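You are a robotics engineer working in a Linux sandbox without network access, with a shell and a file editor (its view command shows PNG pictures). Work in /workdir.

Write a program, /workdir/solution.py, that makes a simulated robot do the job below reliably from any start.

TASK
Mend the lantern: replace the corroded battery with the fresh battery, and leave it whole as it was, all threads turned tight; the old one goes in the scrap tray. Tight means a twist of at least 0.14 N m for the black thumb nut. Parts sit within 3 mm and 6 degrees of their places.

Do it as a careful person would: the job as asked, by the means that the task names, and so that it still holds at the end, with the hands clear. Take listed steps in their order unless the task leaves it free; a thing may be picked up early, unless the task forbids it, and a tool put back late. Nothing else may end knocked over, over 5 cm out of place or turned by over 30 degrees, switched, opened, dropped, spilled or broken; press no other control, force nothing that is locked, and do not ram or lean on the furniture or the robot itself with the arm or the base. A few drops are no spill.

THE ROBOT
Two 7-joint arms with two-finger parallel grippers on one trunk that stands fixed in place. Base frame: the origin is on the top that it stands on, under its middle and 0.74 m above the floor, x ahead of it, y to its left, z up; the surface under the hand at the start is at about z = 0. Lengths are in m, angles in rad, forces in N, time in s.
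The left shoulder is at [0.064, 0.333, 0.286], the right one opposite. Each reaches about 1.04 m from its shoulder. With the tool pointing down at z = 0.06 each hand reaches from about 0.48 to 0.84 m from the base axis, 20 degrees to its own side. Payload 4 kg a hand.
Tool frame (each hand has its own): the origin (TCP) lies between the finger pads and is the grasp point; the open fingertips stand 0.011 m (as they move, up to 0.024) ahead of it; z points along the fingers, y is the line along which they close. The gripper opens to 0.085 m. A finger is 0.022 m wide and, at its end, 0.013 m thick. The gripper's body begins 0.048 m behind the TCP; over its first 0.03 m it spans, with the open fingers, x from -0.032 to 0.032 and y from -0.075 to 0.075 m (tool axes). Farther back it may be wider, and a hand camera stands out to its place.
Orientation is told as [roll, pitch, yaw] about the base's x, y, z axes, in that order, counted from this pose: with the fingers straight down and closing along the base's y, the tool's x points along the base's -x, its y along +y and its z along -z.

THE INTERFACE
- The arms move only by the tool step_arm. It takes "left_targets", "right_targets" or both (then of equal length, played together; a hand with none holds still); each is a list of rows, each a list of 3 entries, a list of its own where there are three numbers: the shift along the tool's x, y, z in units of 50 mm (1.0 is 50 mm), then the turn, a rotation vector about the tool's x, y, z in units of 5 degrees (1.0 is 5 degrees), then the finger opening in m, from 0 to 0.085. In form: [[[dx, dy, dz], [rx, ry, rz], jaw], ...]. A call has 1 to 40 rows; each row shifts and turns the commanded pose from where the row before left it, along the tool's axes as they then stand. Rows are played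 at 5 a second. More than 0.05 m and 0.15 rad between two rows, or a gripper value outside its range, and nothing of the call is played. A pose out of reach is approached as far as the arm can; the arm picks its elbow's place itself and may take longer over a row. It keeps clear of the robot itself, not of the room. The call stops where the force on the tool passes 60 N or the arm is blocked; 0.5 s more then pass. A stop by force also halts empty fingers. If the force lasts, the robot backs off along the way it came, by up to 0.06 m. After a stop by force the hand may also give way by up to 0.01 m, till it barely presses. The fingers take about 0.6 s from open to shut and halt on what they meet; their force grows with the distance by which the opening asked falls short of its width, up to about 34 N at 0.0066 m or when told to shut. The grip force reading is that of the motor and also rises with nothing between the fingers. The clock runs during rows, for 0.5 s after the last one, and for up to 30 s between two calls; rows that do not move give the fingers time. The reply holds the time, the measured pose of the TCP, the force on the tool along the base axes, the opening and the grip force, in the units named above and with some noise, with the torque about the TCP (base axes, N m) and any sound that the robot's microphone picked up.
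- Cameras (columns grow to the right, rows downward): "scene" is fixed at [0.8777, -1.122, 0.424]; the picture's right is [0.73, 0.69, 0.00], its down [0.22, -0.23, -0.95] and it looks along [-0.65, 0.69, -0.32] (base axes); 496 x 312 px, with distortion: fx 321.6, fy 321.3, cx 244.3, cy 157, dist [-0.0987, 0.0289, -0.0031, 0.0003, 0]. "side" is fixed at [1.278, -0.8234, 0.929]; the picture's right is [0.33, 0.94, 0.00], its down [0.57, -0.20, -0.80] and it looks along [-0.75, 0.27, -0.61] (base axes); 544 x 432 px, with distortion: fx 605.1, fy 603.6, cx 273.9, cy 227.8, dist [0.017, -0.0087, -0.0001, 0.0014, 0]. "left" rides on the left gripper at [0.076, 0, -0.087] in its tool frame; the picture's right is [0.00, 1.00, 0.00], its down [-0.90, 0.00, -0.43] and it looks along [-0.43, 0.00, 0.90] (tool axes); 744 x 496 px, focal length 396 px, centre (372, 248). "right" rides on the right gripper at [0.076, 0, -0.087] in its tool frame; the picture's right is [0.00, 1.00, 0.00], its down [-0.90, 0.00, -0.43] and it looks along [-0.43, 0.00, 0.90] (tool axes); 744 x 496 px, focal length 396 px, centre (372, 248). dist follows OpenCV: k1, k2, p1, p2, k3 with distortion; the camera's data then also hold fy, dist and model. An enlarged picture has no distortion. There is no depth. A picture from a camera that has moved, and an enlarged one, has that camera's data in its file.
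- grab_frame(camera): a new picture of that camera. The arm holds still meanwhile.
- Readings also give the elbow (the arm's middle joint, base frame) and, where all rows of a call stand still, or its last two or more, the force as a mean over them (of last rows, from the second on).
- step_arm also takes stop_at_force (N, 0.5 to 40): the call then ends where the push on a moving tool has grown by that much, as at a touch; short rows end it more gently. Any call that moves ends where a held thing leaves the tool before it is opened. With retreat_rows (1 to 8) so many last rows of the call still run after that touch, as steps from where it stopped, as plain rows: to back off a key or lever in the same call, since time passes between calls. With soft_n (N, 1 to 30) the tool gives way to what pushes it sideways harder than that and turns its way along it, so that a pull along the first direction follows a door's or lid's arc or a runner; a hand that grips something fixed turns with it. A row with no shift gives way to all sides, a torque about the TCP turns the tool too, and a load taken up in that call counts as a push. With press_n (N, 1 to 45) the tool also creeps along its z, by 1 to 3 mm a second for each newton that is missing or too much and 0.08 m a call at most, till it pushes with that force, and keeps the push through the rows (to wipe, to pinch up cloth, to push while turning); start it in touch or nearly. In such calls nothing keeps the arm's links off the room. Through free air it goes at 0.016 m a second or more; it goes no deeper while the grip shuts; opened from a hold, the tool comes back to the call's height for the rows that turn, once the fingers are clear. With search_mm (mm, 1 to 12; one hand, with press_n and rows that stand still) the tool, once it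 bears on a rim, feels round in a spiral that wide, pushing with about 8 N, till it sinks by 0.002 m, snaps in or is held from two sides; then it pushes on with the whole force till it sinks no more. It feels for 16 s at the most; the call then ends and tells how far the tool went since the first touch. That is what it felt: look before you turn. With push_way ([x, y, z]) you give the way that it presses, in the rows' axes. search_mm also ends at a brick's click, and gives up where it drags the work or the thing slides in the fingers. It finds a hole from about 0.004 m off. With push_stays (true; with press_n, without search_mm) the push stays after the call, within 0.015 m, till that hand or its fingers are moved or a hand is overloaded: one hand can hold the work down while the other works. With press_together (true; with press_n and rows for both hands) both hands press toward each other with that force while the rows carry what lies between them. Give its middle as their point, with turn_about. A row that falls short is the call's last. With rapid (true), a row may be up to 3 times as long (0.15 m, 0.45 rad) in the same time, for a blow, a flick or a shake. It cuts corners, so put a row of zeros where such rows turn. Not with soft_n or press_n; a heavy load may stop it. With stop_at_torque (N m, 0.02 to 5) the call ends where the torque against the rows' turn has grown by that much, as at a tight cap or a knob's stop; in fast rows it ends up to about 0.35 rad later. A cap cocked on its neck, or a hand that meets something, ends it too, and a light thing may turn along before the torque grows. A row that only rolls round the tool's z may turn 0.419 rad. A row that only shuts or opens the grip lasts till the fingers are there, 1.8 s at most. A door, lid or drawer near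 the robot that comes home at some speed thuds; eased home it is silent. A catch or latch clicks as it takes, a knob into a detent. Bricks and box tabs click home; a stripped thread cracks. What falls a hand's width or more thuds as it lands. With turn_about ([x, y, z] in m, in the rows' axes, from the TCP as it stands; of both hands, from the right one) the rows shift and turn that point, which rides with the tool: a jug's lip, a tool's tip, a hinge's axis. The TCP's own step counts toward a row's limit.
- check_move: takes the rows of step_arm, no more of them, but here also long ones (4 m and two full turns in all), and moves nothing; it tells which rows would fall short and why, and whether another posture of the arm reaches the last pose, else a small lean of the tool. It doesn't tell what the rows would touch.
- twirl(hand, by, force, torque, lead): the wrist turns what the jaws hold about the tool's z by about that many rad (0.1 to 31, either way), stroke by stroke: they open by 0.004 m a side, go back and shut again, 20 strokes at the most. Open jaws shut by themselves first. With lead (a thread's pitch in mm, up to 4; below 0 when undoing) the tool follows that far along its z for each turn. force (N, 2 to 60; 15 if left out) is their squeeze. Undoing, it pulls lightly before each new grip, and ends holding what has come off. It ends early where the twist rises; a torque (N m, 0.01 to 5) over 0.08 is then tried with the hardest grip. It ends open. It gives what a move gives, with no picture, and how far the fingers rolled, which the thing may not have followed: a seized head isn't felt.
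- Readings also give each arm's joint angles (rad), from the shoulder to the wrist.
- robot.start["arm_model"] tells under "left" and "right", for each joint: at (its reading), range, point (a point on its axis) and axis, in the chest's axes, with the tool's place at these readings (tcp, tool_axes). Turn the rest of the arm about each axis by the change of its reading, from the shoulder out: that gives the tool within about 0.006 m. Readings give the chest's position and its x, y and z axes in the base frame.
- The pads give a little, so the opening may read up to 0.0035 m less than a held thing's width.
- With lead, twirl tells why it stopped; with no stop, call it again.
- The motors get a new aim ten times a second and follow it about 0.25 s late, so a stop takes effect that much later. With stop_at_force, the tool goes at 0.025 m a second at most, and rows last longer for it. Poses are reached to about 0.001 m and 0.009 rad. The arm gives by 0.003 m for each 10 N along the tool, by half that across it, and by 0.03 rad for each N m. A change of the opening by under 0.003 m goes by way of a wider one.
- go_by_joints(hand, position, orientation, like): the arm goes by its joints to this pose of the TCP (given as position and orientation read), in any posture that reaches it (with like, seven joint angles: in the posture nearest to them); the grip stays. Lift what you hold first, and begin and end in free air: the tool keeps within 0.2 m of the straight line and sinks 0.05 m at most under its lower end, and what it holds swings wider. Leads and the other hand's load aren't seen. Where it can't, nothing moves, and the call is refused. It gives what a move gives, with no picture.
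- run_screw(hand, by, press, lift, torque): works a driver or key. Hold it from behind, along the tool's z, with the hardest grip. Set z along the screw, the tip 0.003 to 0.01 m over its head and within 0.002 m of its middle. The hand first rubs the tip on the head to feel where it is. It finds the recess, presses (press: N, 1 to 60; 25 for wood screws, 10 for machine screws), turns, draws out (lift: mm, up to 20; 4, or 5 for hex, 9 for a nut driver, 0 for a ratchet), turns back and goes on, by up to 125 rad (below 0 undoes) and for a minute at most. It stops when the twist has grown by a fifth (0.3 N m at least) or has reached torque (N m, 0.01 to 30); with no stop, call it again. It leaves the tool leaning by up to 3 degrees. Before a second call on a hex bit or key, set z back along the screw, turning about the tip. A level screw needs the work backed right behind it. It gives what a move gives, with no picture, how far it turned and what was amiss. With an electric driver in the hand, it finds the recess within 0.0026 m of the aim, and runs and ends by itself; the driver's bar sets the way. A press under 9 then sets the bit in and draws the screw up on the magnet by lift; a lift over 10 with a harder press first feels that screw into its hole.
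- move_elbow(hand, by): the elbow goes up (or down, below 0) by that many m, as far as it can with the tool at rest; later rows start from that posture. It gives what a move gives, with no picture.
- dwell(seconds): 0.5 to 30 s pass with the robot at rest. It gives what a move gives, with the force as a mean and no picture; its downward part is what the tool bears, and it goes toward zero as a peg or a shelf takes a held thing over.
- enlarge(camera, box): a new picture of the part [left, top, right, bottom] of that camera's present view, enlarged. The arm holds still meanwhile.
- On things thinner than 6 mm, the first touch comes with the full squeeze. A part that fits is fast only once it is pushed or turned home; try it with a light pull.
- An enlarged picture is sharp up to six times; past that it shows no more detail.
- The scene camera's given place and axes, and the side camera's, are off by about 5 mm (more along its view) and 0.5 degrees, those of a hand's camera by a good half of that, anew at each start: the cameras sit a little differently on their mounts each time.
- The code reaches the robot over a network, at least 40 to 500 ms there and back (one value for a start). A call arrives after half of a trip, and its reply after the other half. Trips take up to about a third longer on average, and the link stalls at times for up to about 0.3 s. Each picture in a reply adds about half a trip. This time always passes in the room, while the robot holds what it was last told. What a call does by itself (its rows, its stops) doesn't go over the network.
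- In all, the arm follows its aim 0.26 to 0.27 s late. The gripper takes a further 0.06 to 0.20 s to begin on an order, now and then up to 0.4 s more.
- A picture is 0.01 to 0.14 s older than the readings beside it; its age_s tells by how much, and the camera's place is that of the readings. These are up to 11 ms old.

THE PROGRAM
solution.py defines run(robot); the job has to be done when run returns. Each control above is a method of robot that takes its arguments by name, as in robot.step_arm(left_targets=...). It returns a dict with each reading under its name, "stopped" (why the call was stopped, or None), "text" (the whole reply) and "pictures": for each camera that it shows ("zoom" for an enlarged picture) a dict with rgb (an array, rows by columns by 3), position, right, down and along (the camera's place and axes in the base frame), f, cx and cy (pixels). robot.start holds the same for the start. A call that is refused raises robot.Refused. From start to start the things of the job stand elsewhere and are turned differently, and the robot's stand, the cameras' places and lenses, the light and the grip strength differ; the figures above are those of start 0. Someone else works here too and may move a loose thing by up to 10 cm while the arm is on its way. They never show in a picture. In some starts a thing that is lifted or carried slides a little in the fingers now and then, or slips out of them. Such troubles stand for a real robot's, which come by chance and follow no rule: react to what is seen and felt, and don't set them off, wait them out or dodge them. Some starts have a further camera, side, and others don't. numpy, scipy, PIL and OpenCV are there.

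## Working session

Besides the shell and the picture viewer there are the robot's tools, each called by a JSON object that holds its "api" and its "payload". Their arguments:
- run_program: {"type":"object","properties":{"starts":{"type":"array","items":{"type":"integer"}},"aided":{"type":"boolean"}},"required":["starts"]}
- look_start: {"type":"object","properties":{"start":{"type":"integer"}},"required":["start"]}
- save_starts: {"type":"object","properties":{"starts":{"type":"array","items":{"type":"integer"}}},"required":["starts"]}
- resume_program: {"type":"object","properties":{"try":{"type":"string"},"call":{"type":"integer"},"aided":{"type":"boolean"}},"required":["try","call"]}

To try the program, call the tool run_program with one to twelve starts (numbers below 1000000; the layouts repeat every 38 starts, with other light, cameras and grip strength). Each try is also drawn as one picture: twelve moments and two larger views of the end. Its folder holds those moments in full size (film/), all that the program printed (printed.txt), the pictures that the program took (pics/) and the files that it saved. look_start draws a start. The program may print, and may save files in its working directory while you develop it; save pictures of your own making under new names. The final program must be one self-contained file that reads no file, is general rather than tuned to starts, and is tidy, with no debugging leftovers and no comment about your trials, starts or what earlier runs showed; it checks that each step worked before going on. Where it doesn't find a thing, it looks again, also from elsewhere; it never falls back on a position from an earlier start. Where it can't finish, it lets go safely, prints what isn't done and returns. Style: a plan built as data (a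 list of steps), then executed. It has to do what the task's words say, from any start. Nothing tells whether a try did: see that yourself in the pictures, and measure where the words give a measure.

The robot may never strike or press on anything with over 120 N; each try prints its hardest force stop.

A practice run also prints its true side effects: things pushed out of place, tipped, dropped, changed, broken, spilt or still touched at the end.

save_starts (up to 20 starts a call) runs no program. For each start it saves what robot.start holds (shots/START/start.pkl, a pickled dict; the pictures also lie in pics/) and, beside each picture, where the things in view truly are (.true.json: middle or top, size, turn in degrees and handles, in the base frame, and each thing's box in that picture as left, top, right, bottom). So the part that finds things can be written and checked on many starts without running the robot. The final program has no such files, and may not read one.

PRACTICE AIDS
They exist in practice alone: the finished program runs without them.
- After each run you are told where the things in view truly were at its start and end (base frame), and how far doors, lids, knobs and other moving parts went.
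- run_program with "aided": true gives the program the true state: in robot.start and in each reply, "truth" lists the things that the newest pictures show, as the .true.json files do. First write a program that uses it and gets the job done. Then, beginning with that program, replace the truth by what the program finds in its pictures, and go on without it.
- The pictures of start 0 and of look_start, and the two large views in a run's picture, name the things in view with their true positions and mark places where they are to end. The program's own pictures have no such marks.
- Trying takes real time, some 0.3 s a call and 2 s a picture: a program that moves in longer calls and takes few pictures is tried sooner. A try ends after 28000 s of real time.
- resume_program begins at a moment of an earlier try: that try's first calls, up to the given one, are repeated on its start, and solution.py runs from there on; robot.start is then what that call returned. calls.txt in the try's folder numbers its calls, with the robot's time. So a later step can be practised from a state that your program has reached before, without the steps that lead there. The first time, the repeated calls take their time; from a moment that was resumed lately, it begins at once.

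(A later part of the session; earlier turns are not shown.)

```bash
cd /workdir; ls; wc -l src/*.py; cat build.sh; cat src/a_geometry.py src/b_things.py
```

```text
build.sh
dev
lay.py
lg.sh
mont.py
ov.py
ov.txt
pics
runs
shots
solution.py
src
start0
tile.py
  202 src/a_geometry.py
   28 src/b_things.py
  212 src/c_vision.py
  208 src/d_body.py
  162 src/e_scene.py
  259 src/f_planner.py
  446 src/g_job.py
 1517 total
#!/bin/sh
# build.sh            -> dev/sol.py only
# build.sh dev [upto] [from] [run folder]  -> solution.py with the harness
# build.sh final      -> clean solution.py
cd /workdir
cat src/*.py > dev/sol.py
if [ "$1" = dev ]; then
  cat dev/sol.py dev/tail.py > solution.py
  echo "_UPTO, _FROM, _CK = ${2:-99}, ${3:-0}, '${4:-}'" >> solution.py
fi
if [ "$1" = final ]; then cp dev/sol.py solution.py; fi
"""Mend the lantern: swap its corroded battery for the fresh one and close it up tight again."""
import copy
import heapq
import itertools
from functools import lru_cache

import cv2
import numpy as np
from scipy.spatial.transform import Rotation

PI = np.pi
UP = np.array([0.0, 0.0, 1.0])


# ---------------------------------------------------------------- frames and solids

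def twist(six):
    """The frame for a shift and a rotation vector."""
    pose = np.eye(4)
    pose[:3, :3] = cv2.Rodrigues(np.array(six[3:], float))[0]
    pose[:3, 3] = six[:3]
    return pose


def untwist(pose):
    return np.r_[pose[:3, 3], Rotation.from_matrix(pose[:3, :3]).as_rotvec()]


def frame(xyz=(0, 0, 0), yaw=0.0, pitch=0.0, roll=0.0):
    return twist([*xyz, 0, 0, yaw]) @ twist([0, 0, 0, 0, pitch, 0]) @ twist([0, 0, 0, roll, 0, 0])


def inverse(pose):
    back = np.eye(4)
    back[:3, :3] = pose[:3, :3].T
    back[:3, 3] = -pose[:3, 3] @ pose[:3, :3]
    return back


def carry(pose, points):
    return np.asarray(points, float) @ pose[:3, :3].T + pose[:3, 3]


def shifted(pose, by):
    moved = pose.copy()
    moved[:3, 3] += by
    return moved


def at_height(pose, z):
    return shifted(pose, UP * (z - pose[2, 3]))


def heading(pose):
    return np.arctan2(pose[1, 0], pose[0, 0])


def wrap(angle):
    return (angle + PI) % (2 * PI) - PI


def apart(one, other):
    """Distance and angle between two frames."""
    gap = untwist(inverse(one) @ other)
    return np.linalg.norm(gap[:3]), np.linalg.norm(gap[3:])


def between(one, other, share):
    """The frame that lies this share of the way from one frame to the other."""
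    return one @ twist(share * untwist(inverse(one) @ other))


def ramp(value, low, high):
    return np.clip((value - low) / (high - low), 0, 1)


class Block:
    """A box whose upright edges may be rounded, up to a cylinder.

    Its outline is looked for in pictures if it has a colour, drawn in by `taper` at the foot.
    A solid block stops hands, an opaque one hides things.
    """

    def __init__(self, pose, size, corner=0.0, colour=None, taper=0.0, solid=True, opaque=None):
        self.pose, self.half, self.corner = pose, np.array(size, float) / 2, corner
        self.colour, self.taper, self.solid = colour, taper, solid
        self.opaque = solid if opaque is None else opaque
        self.bounds = pose[:3, 3] + np.outer((-1, 1), np.abs(pose[:3, :3]) @ self.half)

    def placed(self, pose):
        return Block(pose @ self.pose, 2 * self.half, self.corner, self.colour, self.taper, self.solid, self.opaque)

    def local(self, points):
        return (points - self.pose[:3, 3]) @ self.pose[:3, :3]

    def ring(self, count):
        """Points spread evenly round the block at half its height, and the outward directions there (own axes)."""
        steps = np.linspace(0, PI / 2, 9)
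        corners = [(self.half[:2] - self.corner) * signs + self.corner * np.array([np.cos(a), np.sin(a)])
                   for quarter, signs in enumerate([(1, 1), (-1, 1), (-1, -1), (1, -1)])
                   for a in steps + quarter * PI / 2]
        corners = np.array(corners + corners[:1])
        sides = np.diff(corners, axis=0)
        lengths = np.linalg.norm(sides, axis=1)
        ends = np.cumsum(lengths)
        along = (np.arange(count) + 0.5) / count * ends[-1]
        side = np.searchsorted(ends, along)
        way = sides[side] / lengths[side, None]
        points = corners[side + 1] - way * (ends[side] - along)[:, None]
        return np.c_[points, np.zeros(count)], np.c_[way[:, 1], -way[:, 0], np.zeros(count)]

    def grid(self, spacing):
        """Points all through the block."""
        lines = [np.linspace(-h, h, int(2 * h / spacing) + 2) for h in self.half]
        points = np.stack(np.meshgrid(*lines), -1).reshape(-1, 3)
        if self.corner >= self.half[:2].max():
            points[:, :2] /= np.maximum(np.hypot(*points.T[:2]) / self.corner, 1)[:, None]
        return carry(self.pose, points)

    def distance(self, points):
        out = np.abs(self.local(points)) - self.half
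        x, y = out[..., 0] + self.corner, out[..., 1] + self.corner
        side = np.hypot(np.maximum(x, 0), np.maximum(y, 0)) + np.minimum(np.maximum(x, y), 0) - self.corner
        z = out[..., 2]
        return np.hypot(np.maximum(side, 0), np.maximum(z, 0)) + np.minimum(np.maximum(side, z), 0)

    def entry(self, eye, points, grow=0.0):
        """How far along each way from the eye to a point this block is entered: 0 to 1, or infinity."""
        start = self.local(eye)
        way = self.local(points) - start
        way = np.where(np.abs(way) < 1e-9, 1e-9, way)
        half = np.maximum(self.half + grow, 1e-5)
        one, other = (-half - start) / way, (half - start) / way
        first, last = np.minimum(one, other).max(-1), np.maximum(one, other).min(-1)
        if self.corner >= self.half[:2].max():
            a = (way[..., :2] ** 2).sum(-1)
            b = (way[..., :2] * start[..., :2]).sum(-1)
            square = b * b - a * ((start[..., :2] ** 2).sum(-1) - half[0] ** 2)
            root = np.sqrt(np.maximum(square, 0))
            first = np.maximum(first, (-b - root) / a)
            last = np.where(square > 0, np.minimum(last, (root - b) / a), -1.0)
        return np.where((first < last) & (last > 0) & (first < 1), np.maximum(first, 0), np.inf)


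def box(length, width, low, high, x=0.0, y=0.0, **kind):
    return Block(frame((x, y, (low + high) / 2)), (length, width, high - low), **kind)


def disc(diameter, low, high, x=0.0, y=0.0, **kind):
    return box(diameter, diameter, low, high, x, y, corner=diameter / 2, **kind)


def rod(start, end, radius):
    start, end = np.asarray(start, float), np.asarray(end, float)
    way = end - start
    pose = frame((start + end) / 2, np.arctan2(way[1], way[0]), np.arctan2(np.hypot(*way[:2]), way[2]))
    return Block(pose, (2 * radius, 2 * radius, np.linalg.norm(way)), corner=radius)


def open_box(length, width, height, wall, floor, corner, **look):
    """A box that is open at the top: its outline, floor and four walls."""
    return ([box(length, width, 0, height, corner=corner, solid=False, **look),
             box(length - corner, width - corner, 0, floor)]
            + [box(wall, width - corner, 0, height, x=side * (length - wall) / 2) for side in (-1, 1)]
            + [box(length - corner, wall, 0, height, y=side * (width - wall) / 2) for side in (-1, 1)])


def near(blocks, points, within):
    """The numbers of the blocks that may come this near to the box round the points."""
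    bounds = np.reshape([block.bounds for block in blocks], (-1, 2, 3))
    return np.flatnonzero(((bounds[:, 0] < points.max(0) + within) & (bounds[:, 1] > points.min(0) - within)).all(1))


def hidden(blocks, eye, points, grow=0.0):
    covered = np.zeros(len(points), bool)
    for index in near(blocks, np.vstack([points, eye]), grow):
        if blocks[index].opaque:
            covered |= blocks[index].entry(eye, points, grow) < 1
    return covered


def gaps(blocks, balls):
    """The gap between each block and the nearest of these balls (x, y, z, radius); wide gaps count as 0.07 m."""
    found = np.full(len(blocks), 0.07)
    for group in (balls[balls[:, 3] > 0], balls[balls[:, 3] == 0]):
        for index in near(blocks, group[:, :3], 0.07 + group[:, 3].max()) if len(group) else ():
            if blocks[index].solid:
                found[index] = (blocks[index].distance(group[:, :3]) - group[:, 3]).min(initial=found[index])
    return found


def clearance(blocks, balls):
    return gaps(blocks, balls).min(initial=0.07)


def as_balls(blocks):
    points = np.vstack([block.grid(0.02) for block in blocks if block.solid])
    return np.c_[points, np.zeros(len(points))]


def moved_balls(pose, balls):
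    return np.c_[carry(pose, balls[:, :3]), balls[:, 3]]


# ---------------------------------------------------------------- the things of the job

STUD = 0.064
LANTERN = (open_box(0.1542, 0.0994, 0.068, 0.0035, 0.005, 0.01, colour="red", taper=0.004)
           + [disc(0.008, 0, 0.159, x=side * STUD) for side in (-1, 1)])
HOOD = ([box(0.156, 0.1, 0.009, 0.015, colour="red"), disc(0.066, 0, 0.009),
         box(0.057, 0.013, 0.035, 0.044, corner=0.002, colour="dark")]
        + [box(0.008, 0.013, 0.015, 0.035, x=side * 0.0245) for side in (-1, 1)])
DECK = [box(0.156, 0.1, 0.0005, 0.004, colour="light"), disc(0.068, 0.004, 0.01), disc(0.024, 0.004, 0.066)]
GLOBE = [disc(0.0525, 0, 0.07, colour="shade", taper=-0.003, solid=False), disc(0.058, 0, 0.07, opaque=False),
         disc(0.0525, 0.07, 0.07, colour="shade", solid=False), disc(0.0585, 0.07, 0.07, colour="glint", solid=False)]
NUT = [disc(0.0215, 0.006, 0.018, colour="dark"), disc(0.014, 0, 0.006),
       disc(0.0052, 0.018, 0.018, colour="shade", solid=False)]
BAR = [box(0.086, 0.016, 0, 0.014, colour="yellow", taper=0.0005)]
POLES = [box(0.0145, 0.0145, 0.047, 0.047, x=0.0407, y=y, colour=colour, solid=False)
         for y, colour in ((-0.0133, "red"), (0.0133, "blue"))]
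FRESH = [box(0.102, 0.0465, 0, 0.047, corner=0.002, colour="dark")] + POLES
CORRODED = [box(0.102, 0.0465, 0, 0.047, corner=0.002, colour="any")] + POLES
TRAY = open_box(0.169, 0.129, 0.032, 0.003, 0.004, 0.01, colour="blue", taper=0.002)
EASEL = frame((0, 0, 0.044), roll=PI / 3)
LEAFLET = [box(0.107, 0.069, 0, 0, colour="red", solid=False).placed(EASEL),
           box(0.42, 0.3, -0.005, 0, x=-0.137, y=0.103, colour="paper", solid=False, opaque=True).placed(EASEL),
           box(0.435, 0.3, -0.005, 0, x=-0.137, y=0.103, opaque=False).placed(EASEL),
           box(0.42, 0.13, 0, 0.004, x=-0.137, y=0.106), box(0.34, 0.06, 0, 0.13, x=-0.137, y=0.11)]
TABLE = [box(1.4, 0.74, -0.001, 0, colour="light", solid=False)]
WALL = box(4, 0.2, -0.74, 1.5, y=0.47, opaque=False)
```

```bash
cd /workdir; cat src/c_vision.py src/d_body.py
```

```text
# ---------------------------------------------------------------- finding things in pictures

FLAT = np.array([0.03, 0.03, 1e-5, 1e-5, 1e-5, 0.5])
IN_HAND = np.array([0.001, 0.0003, 0.002, 0.005, 0.05, 0.005])
MOUNT_PLAY = np.array([0.003, 0.003, 0.004, 0.006, 0.006, 0.006])


def tone(rgb, colour):
    """A value that is higher on a thing of that colour than beside it, by about 1 at a clear edge."""
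    r, g, b = np.moveaxis(np.log(rgb + np.float32(10)), -1, 0)
    if colour == "red":
        return ramp(r - g, 0.4, 0.8)
    if colour == "blue":
        return ramp(b - r, 0.25, 0.6)
    if colour == "green":
        return ramp(g - r, 0.2, 0.5)
    if colour == "yellow":
        return ramp(g - b, 0.45, 0.9) * ramp(r - g, 0.75, 0.55) * ramp(r - g, -0.1, 0.05)
    if colour == "paper":
        return 4 * g + 8 * np.clip(r - b, -0.3, 0.3)
    if colour == "dark":
        return 2 * np.maximum(4.9 - np.maximum(np.maximum(r, g), b), 0) * ramp(np.abs(r - b), 0.7, 0.25)
    return np.minimum(np.minimum(r, g), b) * {"light": 5, "any": 4, "glint": 12, "shade": -12}[colour]


def contrast(inside, outside, colour):
    step = np.nan_to_num(inside - outside)
    return np.clip(np.abs(step) if colour == "any" else step, -0.5, 1)


class View:
    """One picture, with the hand that took it blanked out."""

    def __init__(self, picture, mount=np.eye(4), fingers=(), arms=()):
        self.rgb, self.mount, self.arms = picture["rgb"], mount, list(arms)
        self.given = np.eye(4)
        self.given[:3] = np.column_stack([picture[key] for key in ("right", "down", "along", "position")])
        self.focal = picture["f"], picture.get("fy", picture["f"])
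        self.centre = picture["cx"], picture["cy"]
        self.distortion = picture.get("dist")
        blank = np.zeros(self.rgb.shape[:2], np.uint8)
        for block in fingers:
            pixels = self.project(block.grid(0.01))
            pixels = pixels[pixels[:, 0] > -1e4].astype(np.int32)
            if len(pixels) > 2:
                cv2.fillConvexPoly(blank, cv2.convexHull(pixels), 1)
        self.blank = cv2.dilate(blank, np.ones((13, 13), np.uint8)) > 0

    @property
    def pose(self):
        return self.given @ self.mount

    @property
    def eye(self):
        return self.pose[:3, 3]

    def project(self, points):
        local = carry(inverse(self.pose), points)
        depth = np.maximum(local[..., 2], 1e-3)
        x, y, valid = local[..., 0] / depth, local[..., 1] / depth, depth > 0.02
        if self.distortion is not None:
            k1, k2, p1, p2, k3 = self.distortion
            r2 = x * x + y * y
            k = 1 + r2 * (k1 + r2 * (k2 + r2 * k3))
            x, y = x * k + 2 * p1 * x * y + p2 * (r2 + 2 * x * x), y * k + p1 * (r2 + 2 * y * y) + 2 * p2 * x * y
            valid &= r2 < 1.6
        pixels = np.stack([x * self.focal[0] + self.centre[0] - 0.5, y * self.focal[1] + self.centre[1] - 0.5], -1)
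        return np.where(valid[..., None], pixels, -1e4)

    def read(self, image, pixels):
        """The image's values at these pixels; not a number outside it or on the hand."""
        column, row = np.moveaxis(np.rint(pixels).astype(np.int32), -1, 0)
        inside = (column >= 0) & (column < image.shape[1]) & (row >= 0) & (row < image.shape[0])
        column, row = column * inside, row * inside
        return np.where(inside & ~self.blank[row, column], image[row, column], np.nan)

    def shows(self, points, blocks=()):
        """Which of these points are in the picture with nothing in front of them."""
        towards = self.eye - points
        lifted = points + 0.003 * towards / np.linalg.norm(towards, axis=1)[:, None]
        return ((self.read(self.blank, self.project(points)) == 0)
                & ~hidden(list(blocks) + self.arms, self.eye, lifted, 0.0005))


def outline(block, eye, count):
    """The block's outline as seen from an eye (or from many): points and outward directions in the block's axes."""
    points, outward = block.ring(count)
    top, foot = points + block.half[2] * UP, points - block.half[2] * UP - block.taper * outward
    facing = ((eye[..., None, :] - top) * (2 * block.half[2] * outward - block.taper * UP)).sum(-1) > 0
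    return np.where(facing[..., None], foot, top), outward


def edges(view, block, cover, reach):
    """Where the picture has edges near the block's outline.

    Gives points of the outline, how far off the edge is (pixels; not a number if there is none) and how many pixels
    it comes nearer for each metre that the point moves.
    """
    size = block.half[:2].sum() * view.focal[0] / np.linalg.norm(view.eye - block.pose[:3, 3])
    points, outward = outline(block, block.local(view.eye), int(np.clip(size / 2, 12, 72)))
    points, outward = carry(block.pose, points), outward @ block.pose[:3, :3].T
    shown = view.shows(points, [other for other in cover if block.distance(other.pose[:3, 3]) > 0])
    points, outward = points[shown], outward[shown]
    if not len(points):
        return points, np.zeros(0), points
    pixels = view.project(points)
    slope = np.stack([view.project(points + 1e-5 * axis) - pixels for axis in np.eye(3)], -1) / 1e-5
    along = np.einsum("nij,nj->ni", slope, np.cross(outward, block.pose[:3, 2]))
    normal = np.c_[-along[:, 1], along[:, 0]] / np.linalg.norm(along, axis=1)[:, None]
    normal *= np.sign(np.einsum("ni,nij,nj->n", normal, slope, outward))[:, None]
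    steps = np.arange(-reach - 3, reach + 4)
    line = (pixels[:, None] + steps[:, None] * normal[:, None]).astype(np.float32)
    beside = (along / np.linalg.norm(along, axis=1)[:, None])[:, None].astype(np.float32)
    rgb = np.mean([cv2.remap(view.rgb, line + side * beside, None, cv2.INTER_LINEAR, borderMode=cv2.BORDER_REPLICATE)
                   for side in (-1, 0, 1)], 0)
    value = tone(rgb, block.colour) + view.read(view.blank, line)
    inside, outside = value[:, 1:-5] + value[:, 2:-4], value[:, 4:-2] + value[:, 5:-1]
    strength = contrast(inside / 2, outside / 2, block.colour)
    sharpness = np.linalg.norm(rgb[:, 2:-4] - rgb[:, 4:-2], axis=2)
    merit = (strength + 0.2 * sharpness / (sharpness.max(1)[:, None] + 1)) * (1 - 0.4 * np.abs(steps[3:-3]) / reach)
    best, each = merit.argmax(1), np.arange(len(points))
    window = rgb[each[:, None], best[:, None] + np.arange(7)]
    within, without = window[:, :2].mean(1), window[:, 5:].mean(1)
    share = np.einsum("nkc,nc->nk", window[:, 1:6] - without[:, None], within - without)
    share = np.clip(share / (((within - without) ** 2).sum(1)[:, None] + 1), 0, 1)
    off = np.where(strength[each, best] > 0.3, steps[best + 3] - 2.5 + share.sum(1), np.nan)
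    return points, off, np.einsum("ni,nij->nj", normal, slope)


def leverage(pose, points, pull):
    """How the pixel offsets answer to a small shift and turn of a frame that carries the points."""
    local = pull @ pose[:3, :3]
    return np.c_[local, np.cross(carry(inverse(pose), points), local)]


class Match:
    """A model fitted to the edges in some views, starting from a guess that is off by about `play`.

    With calibrate, the mount of the camera that took the views is fitted as well.
    """

    def __init__(self, blocks, guess, views, cover, play=FLAT, reaches=(14, 8, 4, 3), calibrate=False):
        self.pose = guess
        for reach in reaches:
            placed = [block.placed(self.pose) for block in blocks]
            rows, offs = [np.zeros((0, 12))], [np.zeros(0)]
            for view, block in itertools.product(views, placed):
                if block.colour:
                    points, off, pull = edges(view, block, placed + cover, reach)
                    rows.append(np.c_[leverage(self.pose, points, pull), -leverage(view.pose, points, pull) * calibrate])
                    offs.append(off)
            rows, offs = np.vstack(rows), np.concatenate(offs)
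            self.shown = len(offs)
            rows, offs = rows[np.isfinite(offs)], offs[np.isfinite(offs)]
            stiffness = 1 / np.r_[play, MOUNT_PLAY] ** 2
            drift = np.r_[untwist(inverse(guess) @ self.pose), untwist(views[0].mount) * calibrate]
            change = np.zeros(12)
            for width in np.array([1, 0.5, 0.3, 0.2]) * reach:
                weights = 1 / (1 + ((offs - rows @ change) / width) ** 2) ** 2
                firmness = rows.T * weights @ rows + np.diag(stiffness)
                change = np.linalg.solve(firmness, rows.T @ (weights * offs) - stiffness * drift)
            self.pose = self.pose @ twist(change[:6])
            if calibrate:
                for view in views:
                    view.mount = view.mount @ twist(change[6:])
        self.hits = int((np.abs(offs - rows @ change) < 1.5).sum())
        self.share = self.hits / max(self.shown, 1)
        self.worth = self.hits * self.share
        self.doubt = np.sqrt(np.diag(np.linalg.inv(firmness)))[:6]

    @property
    def good(self):
        return self.share > 0.5 and self.hits >= 10 and self.doubt[:2].max() < 0.002


def main_block(blocks):
    return max(blocks, key=lambda b: (b.colour not in (None, "paper"), round(b.half[0] * b.half[1], 5), b.pose[2, 3]))


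def candidates(blocks, views, places, grain, count=5):
    """The poses, upright at some of these places, in which the model's main outline matches the views best."""
    block = main_block(blocks)
    span = 2 * PI if block.pose[2, 2] < 0.9 else PI
    turns = 1 if block.corner >= block.half[:2].max() else int(span * np.hypot(*block.half[:2]) / grain) + 1
    images = [cv2.blur(tone(view.rgb, block.colour), (3, 3)) for view in views]

    def score(yaw, spots, points):
        turned, total = block.placed(frame(yaw=yaw)), np.zeros(len(spots))
        for view, image in zip(views, images):
            edge, outward = outline(turned, turned.local(view.eye - spots), points)
            inside, outside = (view.read(image, view.project(carry(turned.pose, edge + side * grain * outward)
                                                             + spots[:, None])) for side in (-0.8, 0.8))
            total += contrast(inside, outside, block.colour).mean(1)
        return total

    found = []
    for yaw in np.arange(turns) * span / turns:
        spots = places[np.argsort(-score(yaw, places, 10))[:max(60, len(places) // 30)]]
        found += zip(-score(yaw, spots, 48), spots.tolist(), [yaw] * len(spots))
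    poses = []
    for _, spot, yaw in sorted(found)[:1500]:
        if len(poses) < count and all(np.linalg.norm(pose[:3, 3] - spot) > 2.5 * grain
                                      or abs(np.sin(heading(pose) - yaw)) > 0.4 for pose in poses):
            poses.append(frame(spot, yaw))
    return poses


def lattice(middle, reach, spacing):
    line = np.arange(-reach, reach + 1e-6, spacing)
    return np.array([(x, y, 0) for x in line for y in line]) + middle


# ---------------------------------------------------------------- the robot's own body

DOWN = np.diag([-1.0, 1.0, -1.0, 1.0])
WRIST = 0.31
OPEN = 0.085
GIVE = 0.0003
POST = [disc(0.09, 0, 0.09), box(0.19, 0.07, 0.07, 0.125, x=-0.018), rod((0, 0, 0.1), (-0.175, 0, 0.8), 0.022),
        box(0.14, 0.15, 0.75, 0.88, x=-0.14)]


def finger_tip(jaw):
    """How far the finger tips stand ahead of the tool's origin."""
    return np.sqrt(0.0575 ** 2 - (jaw / 2 - 0.0055) ** 2) - 0.033


def fingers(jaw):
    tip = finger_tip(jaw)
    return [part for side in (-1, 1) for part in (
        box(0.022, 0.013, tip - 0.04, tip, y=side * (jaw / 2 + 0.0065)),
        box(0.027, 0.022, tip - 0.05, tip - 0.026, y=side * (jaw / 2 + 0.011)),
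        box(0.038, 0.036, tip - 0.07, tip - 0.042, y=side * (jaw / 2 + 0.018)),
        box(0.038, 0.075, -0.095, -0.05, y=side * 0.0375))]


@lru_cache(None)
def hand_balls(jaw):
    body = [box(0.064, 0.064, -0.17, -0.075), box(0.025, 0.03, -0.12, -0.08, x=-0.043),
            box(0.06, 0.026, -0.12, -0.083, x=0.068), box(0.045, 0.096, -0.165, -0.135, x=0.058)]
    return as_balls(fingers(jaw) + body)


class Chain:
    """The joints of one arm, from robot.start["arm_model"]."""

    def __init__(self, model, chest):
        self.rest, self.range = np.array(model["at"]), np.array(model["range"])
        self.points = carry(chest, model["point"])
        self.axes = np.array(model["axis"]) @ chest[:3, :3].T
        self.axes /= np.linalg.norm(self.axes, axis=1)[:, None]
        self.screws = np.zeros((7, 4, 4))
        self.screws[:, :3, :3] = np.cross(np.eye(3), self.axes[:, None])
        self.screws[:, :3, 3] = np.cross(self.points, self.axes)
        self.tool = frame(carry(chest, model["tcp"]))
        self.tool[:3, :3] = chest[:3, :3] @ np.array(model["tool_axes"]).T
        self.shoulder = np.r_[self.points[0, :2], self.points[1, 2]]
        self.sense = np.sign(self.axes[0, 2])

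    def forward(self, joints):
        """The tool's pose, and a point and the direction of each joint's axis."""
        angles = (joints - self.rest)[:, None, None]
        turns = np.eye(4) + np.sin(angles) * self.screws + (1 - np.cos(angles)) * (self.screws @ self.screws)
        poses = np.array(list(itertools.accumulate(turns, np.matmul)))
        points, axes = (np.einsum("nij,nj->ni", poses[:, :3, :3], each) for each in (self.points, self.axes))
        return poses[-1] @ self.tool, points + poses[:, :3, 3], axes

    def span(self, pose):
        """The distance from shoulder to wrist."""
        return np.linalg.norm(pose[:3, 3] - WRIST * pose[:3, 2] - self.shoulder)

    def bearing(self, point):
        return np.arctan2(point[1] - self.shoulder[1], point[0] - self.shoulder[0])

    def radius(self, point):
        return np.hypot(*(point - self.shoulder)[:2])

    def upright(self, point, roll=0.0):
        """The tool pointing down at a point, rolled by so much from the middle of its wrist's range."""
        return frame(point, self.bearing(point) + PI + roll) @ DOWN

    def around(self, bearing, radius, height):
        return np.r_[self.shoulder[:2] + radius * np.array([np.cos(bearing), np.sin(bearing)]), height]

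    def solve(self, pose):
        """Joint angles, with the elbow straight up, that put the tool there; None if there are none."""
        if not 0.252 < self.span(pose) < 0.705:
            return None
        bearing = self.bearing(pose[:3, 3] - WRIST * pose[:3, 2])
        roll = wrap(heading(pose) - bearing)
        joints = np.array([self.sense * bearing, 0.2, 0, 1.7, 0, 1.24, self.sense * roll])
        for _ in range(25):
            tool, points, axes = self.forward(joints)
            error = np.r_[pose[:3, 3] - tool[:3, 3], cv2.Rodrigues(pose[:3, :3] @ tool[:3, :3].T)[0].ravel()]
            if np.abs(error).max() < 5e-4:
                joints = wrap(joints)
                usable = ((joints > self.range[:, 0]) & (joints < self.range[:, 1])).all() and abs(joints[6]) < 2.6
                return joints if usable else None
            slope = np.vstack([np.cross(axes, tool[:3, 3] - points).T, axes.T]) * [1, 1, 0, 1, 1, 1, 1]
            change = slope.T @ np.linalg.solve(slope @ slope.T + 1e-5 * np.eye(6), error)
            joints = joints + change * min(1, 0.5 / np.abs(change).max())
        return None

    def links(self, joints):
        """The tool's pose, and the moving links as a line through shoulder, elbow, wrist and hand."""
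        tool, points, _ = self.forward(joints)
        return tool, np.array([self.shoulder, points[3], points[5], carry(tool, (0, 0, -0.17))])

    def column(self):
        return [disc(0.094, 0, 0.2, *self.shoulder[:2]), disc(0.125, 0.2, 0.34, *self.shoulder[:2])]


class Trouble(Exception):
    """Something did not go as planned. The step may be tried again."""


class Arm:
    """Moves one arm and keeps its readings."""

    base = None

    def __init__(self, robot, side):
        self.robot, self.side = robot, side
        chest = frame(robot.start["chest position"])
        chest[:3, :3] = np.transpose(robot.start["chest axes"])
        self.chain = Chain(robot.start["arm_model"][side], chest)
        self.note(robot.start)
        self.jaw = min(self.width, OPEN)
        self.lens = inverse(self.pose) @ View(robot.start["pictures"][side]).given
        self.mount, self.view, self.home, self.sector = np.eye(4), None, self.joints, (-PI, PI)

    def note(self, reply):
        roll, pitch, yaw = reply[f"{self.side}_orientation"]
        self.pose = frame(reply[f"{self.side}_position"], yaw, pitch, roll) @ DOWN
        self.joints = np.array(reply[f"{self.side}_joint angles"])
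        self.width = reply[f"{self.side}_grip_width"]
        self.force = np.array(reply.get(f"{self.side}_mean force", reply[f"{self.side}_contact_force"]))
        return bool(reply["stopped"])

    @property
    def rolled(self):
        """How far the hand is rolled from the middle of its wrist's range."""
        return self.joints[6] * self.chain.sense

    def solids(self, joints):
        """Upper arm, forearm, wrist and hand."""
        tool, line = self.chain.links(joints)
        return ([rod(start, end, 0.055) for start, end in zip(line, line[1:])]
                + [rod(line[-1], carry(tool, (0, 0, 0.02)), 0.09)])

    def balls(self, joints, hand):
        """The arm as balls, from the middle of the upper arm on; the hand's balls are given in the tool's frame."""
        tool, line = self.chain.links(joints)
        stations = np.column_stack([np.interp(np.arange(0.5, 3, 0.15), range(4), axis) for axis in line.T])
        return np.vstack([np.c_[stations, np.full(len(stations), 0.05)], moved_balls(tool, hand)])

    def row(self, shift=(0, 0, 0), turn=(0, 0, 0)):
        return [(np.array(shift) / 0.05).tolist(), (np.degrees(turn) / 5).tolist(), float(self.jaw)]

    def still(self, count=1):
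        return [self.row()] * count

    def rise(self, height):
        return [self.row(shift=height * self.pose[2, :3])]

    def relax(self):
        """The row that takes the push or pull off the tool."""
        return self.rise(GIVE * self.force[2])

    def roll(self, angle, step=0.4):
        """Rows that turn the hand, anticlockwise as seen from above."""
        count = int(np.ceil(abs(angle) / step))
        return [self.row(turn=(0, 0, -angle / count))] * count

    def play(self, rows, **options):
        """Plays rows; tells whether the call was stopped early."""
        return self.note(self.robot.step_arm(**{f"{self.side}_targets": rows}, **options))

    def grip(self, jaw):
        self.jaw = jaw
        self.play(self.still(2))

    def line(self, goal, step=0.02, **options):
        distance, angle = apart(self.pose, goal)
        count = int(min(max(distance / step, angle / 0.07), 38)) + 1
        poses = [between(self.pose, goal, k / count) for k in range(count + 1)]
        rows = [self.row(*np.split(untwist(inverse(one) @ other), 2)) for one, other in zip(poses, poses[1:])]
        return self.play(rows + self.still(), **options)

    def go(self, goal, **options):
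        """Goes straight to a pose, and expects to meet nothing."""
        if self.line(goal, **options) or apart(self.pose, goal)[0] > 0.01:
            raise Trouble("the hand was stopped on its way")

    def settle(self, goal, within=0.0005):
        """Goes to a pose, and again till the hand is this near to it sideways: each move lands a little off."""
        for _ in range(10):
            x, y, z = self.pose[:3, 3] - goal[:3, 3]
            if np.hypot(x, y) < within and abs(z) < within + 0.001 and apart(self.pose, goal)[1] < 0.009:
                return
            self.line(goal, 0.005, stop_at_force=6)

    def press(self, depth, force=3):
        """Creeps straight down, without the scatter of a move, till it sinks no more or has gone this far."""
        lowest, before = self.pose[2, 3] - depth, np.inf
        while lowest < self.pose[2, 3] < before - 0.002:
            before = self.pose[2, 3]
            self.play(self.still(10), press_n=force, push_way=(-self.pose[2, :3]).tolist())

    def touch(self, depth, step=0.002, force=3):
        """Goes down by this much at most; tells whether something was met."""
        return self.line(shifted(self.pose, -depth * UP), step, stop_at_force=force)

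    def swing(self, pose, joints):
        orientation = Rotation.from_matrix((pose @ DOWN)[:3, :3]).as_euler("xyz")
        if self.note(self.robot.go_by_joints(hand=self.side, position=pose[:3, 3].tolist(),
                                             orientation=orientation.tolist(), like=joints.tolist())):
            raise Trouble("the arm was stopped on its way")
```

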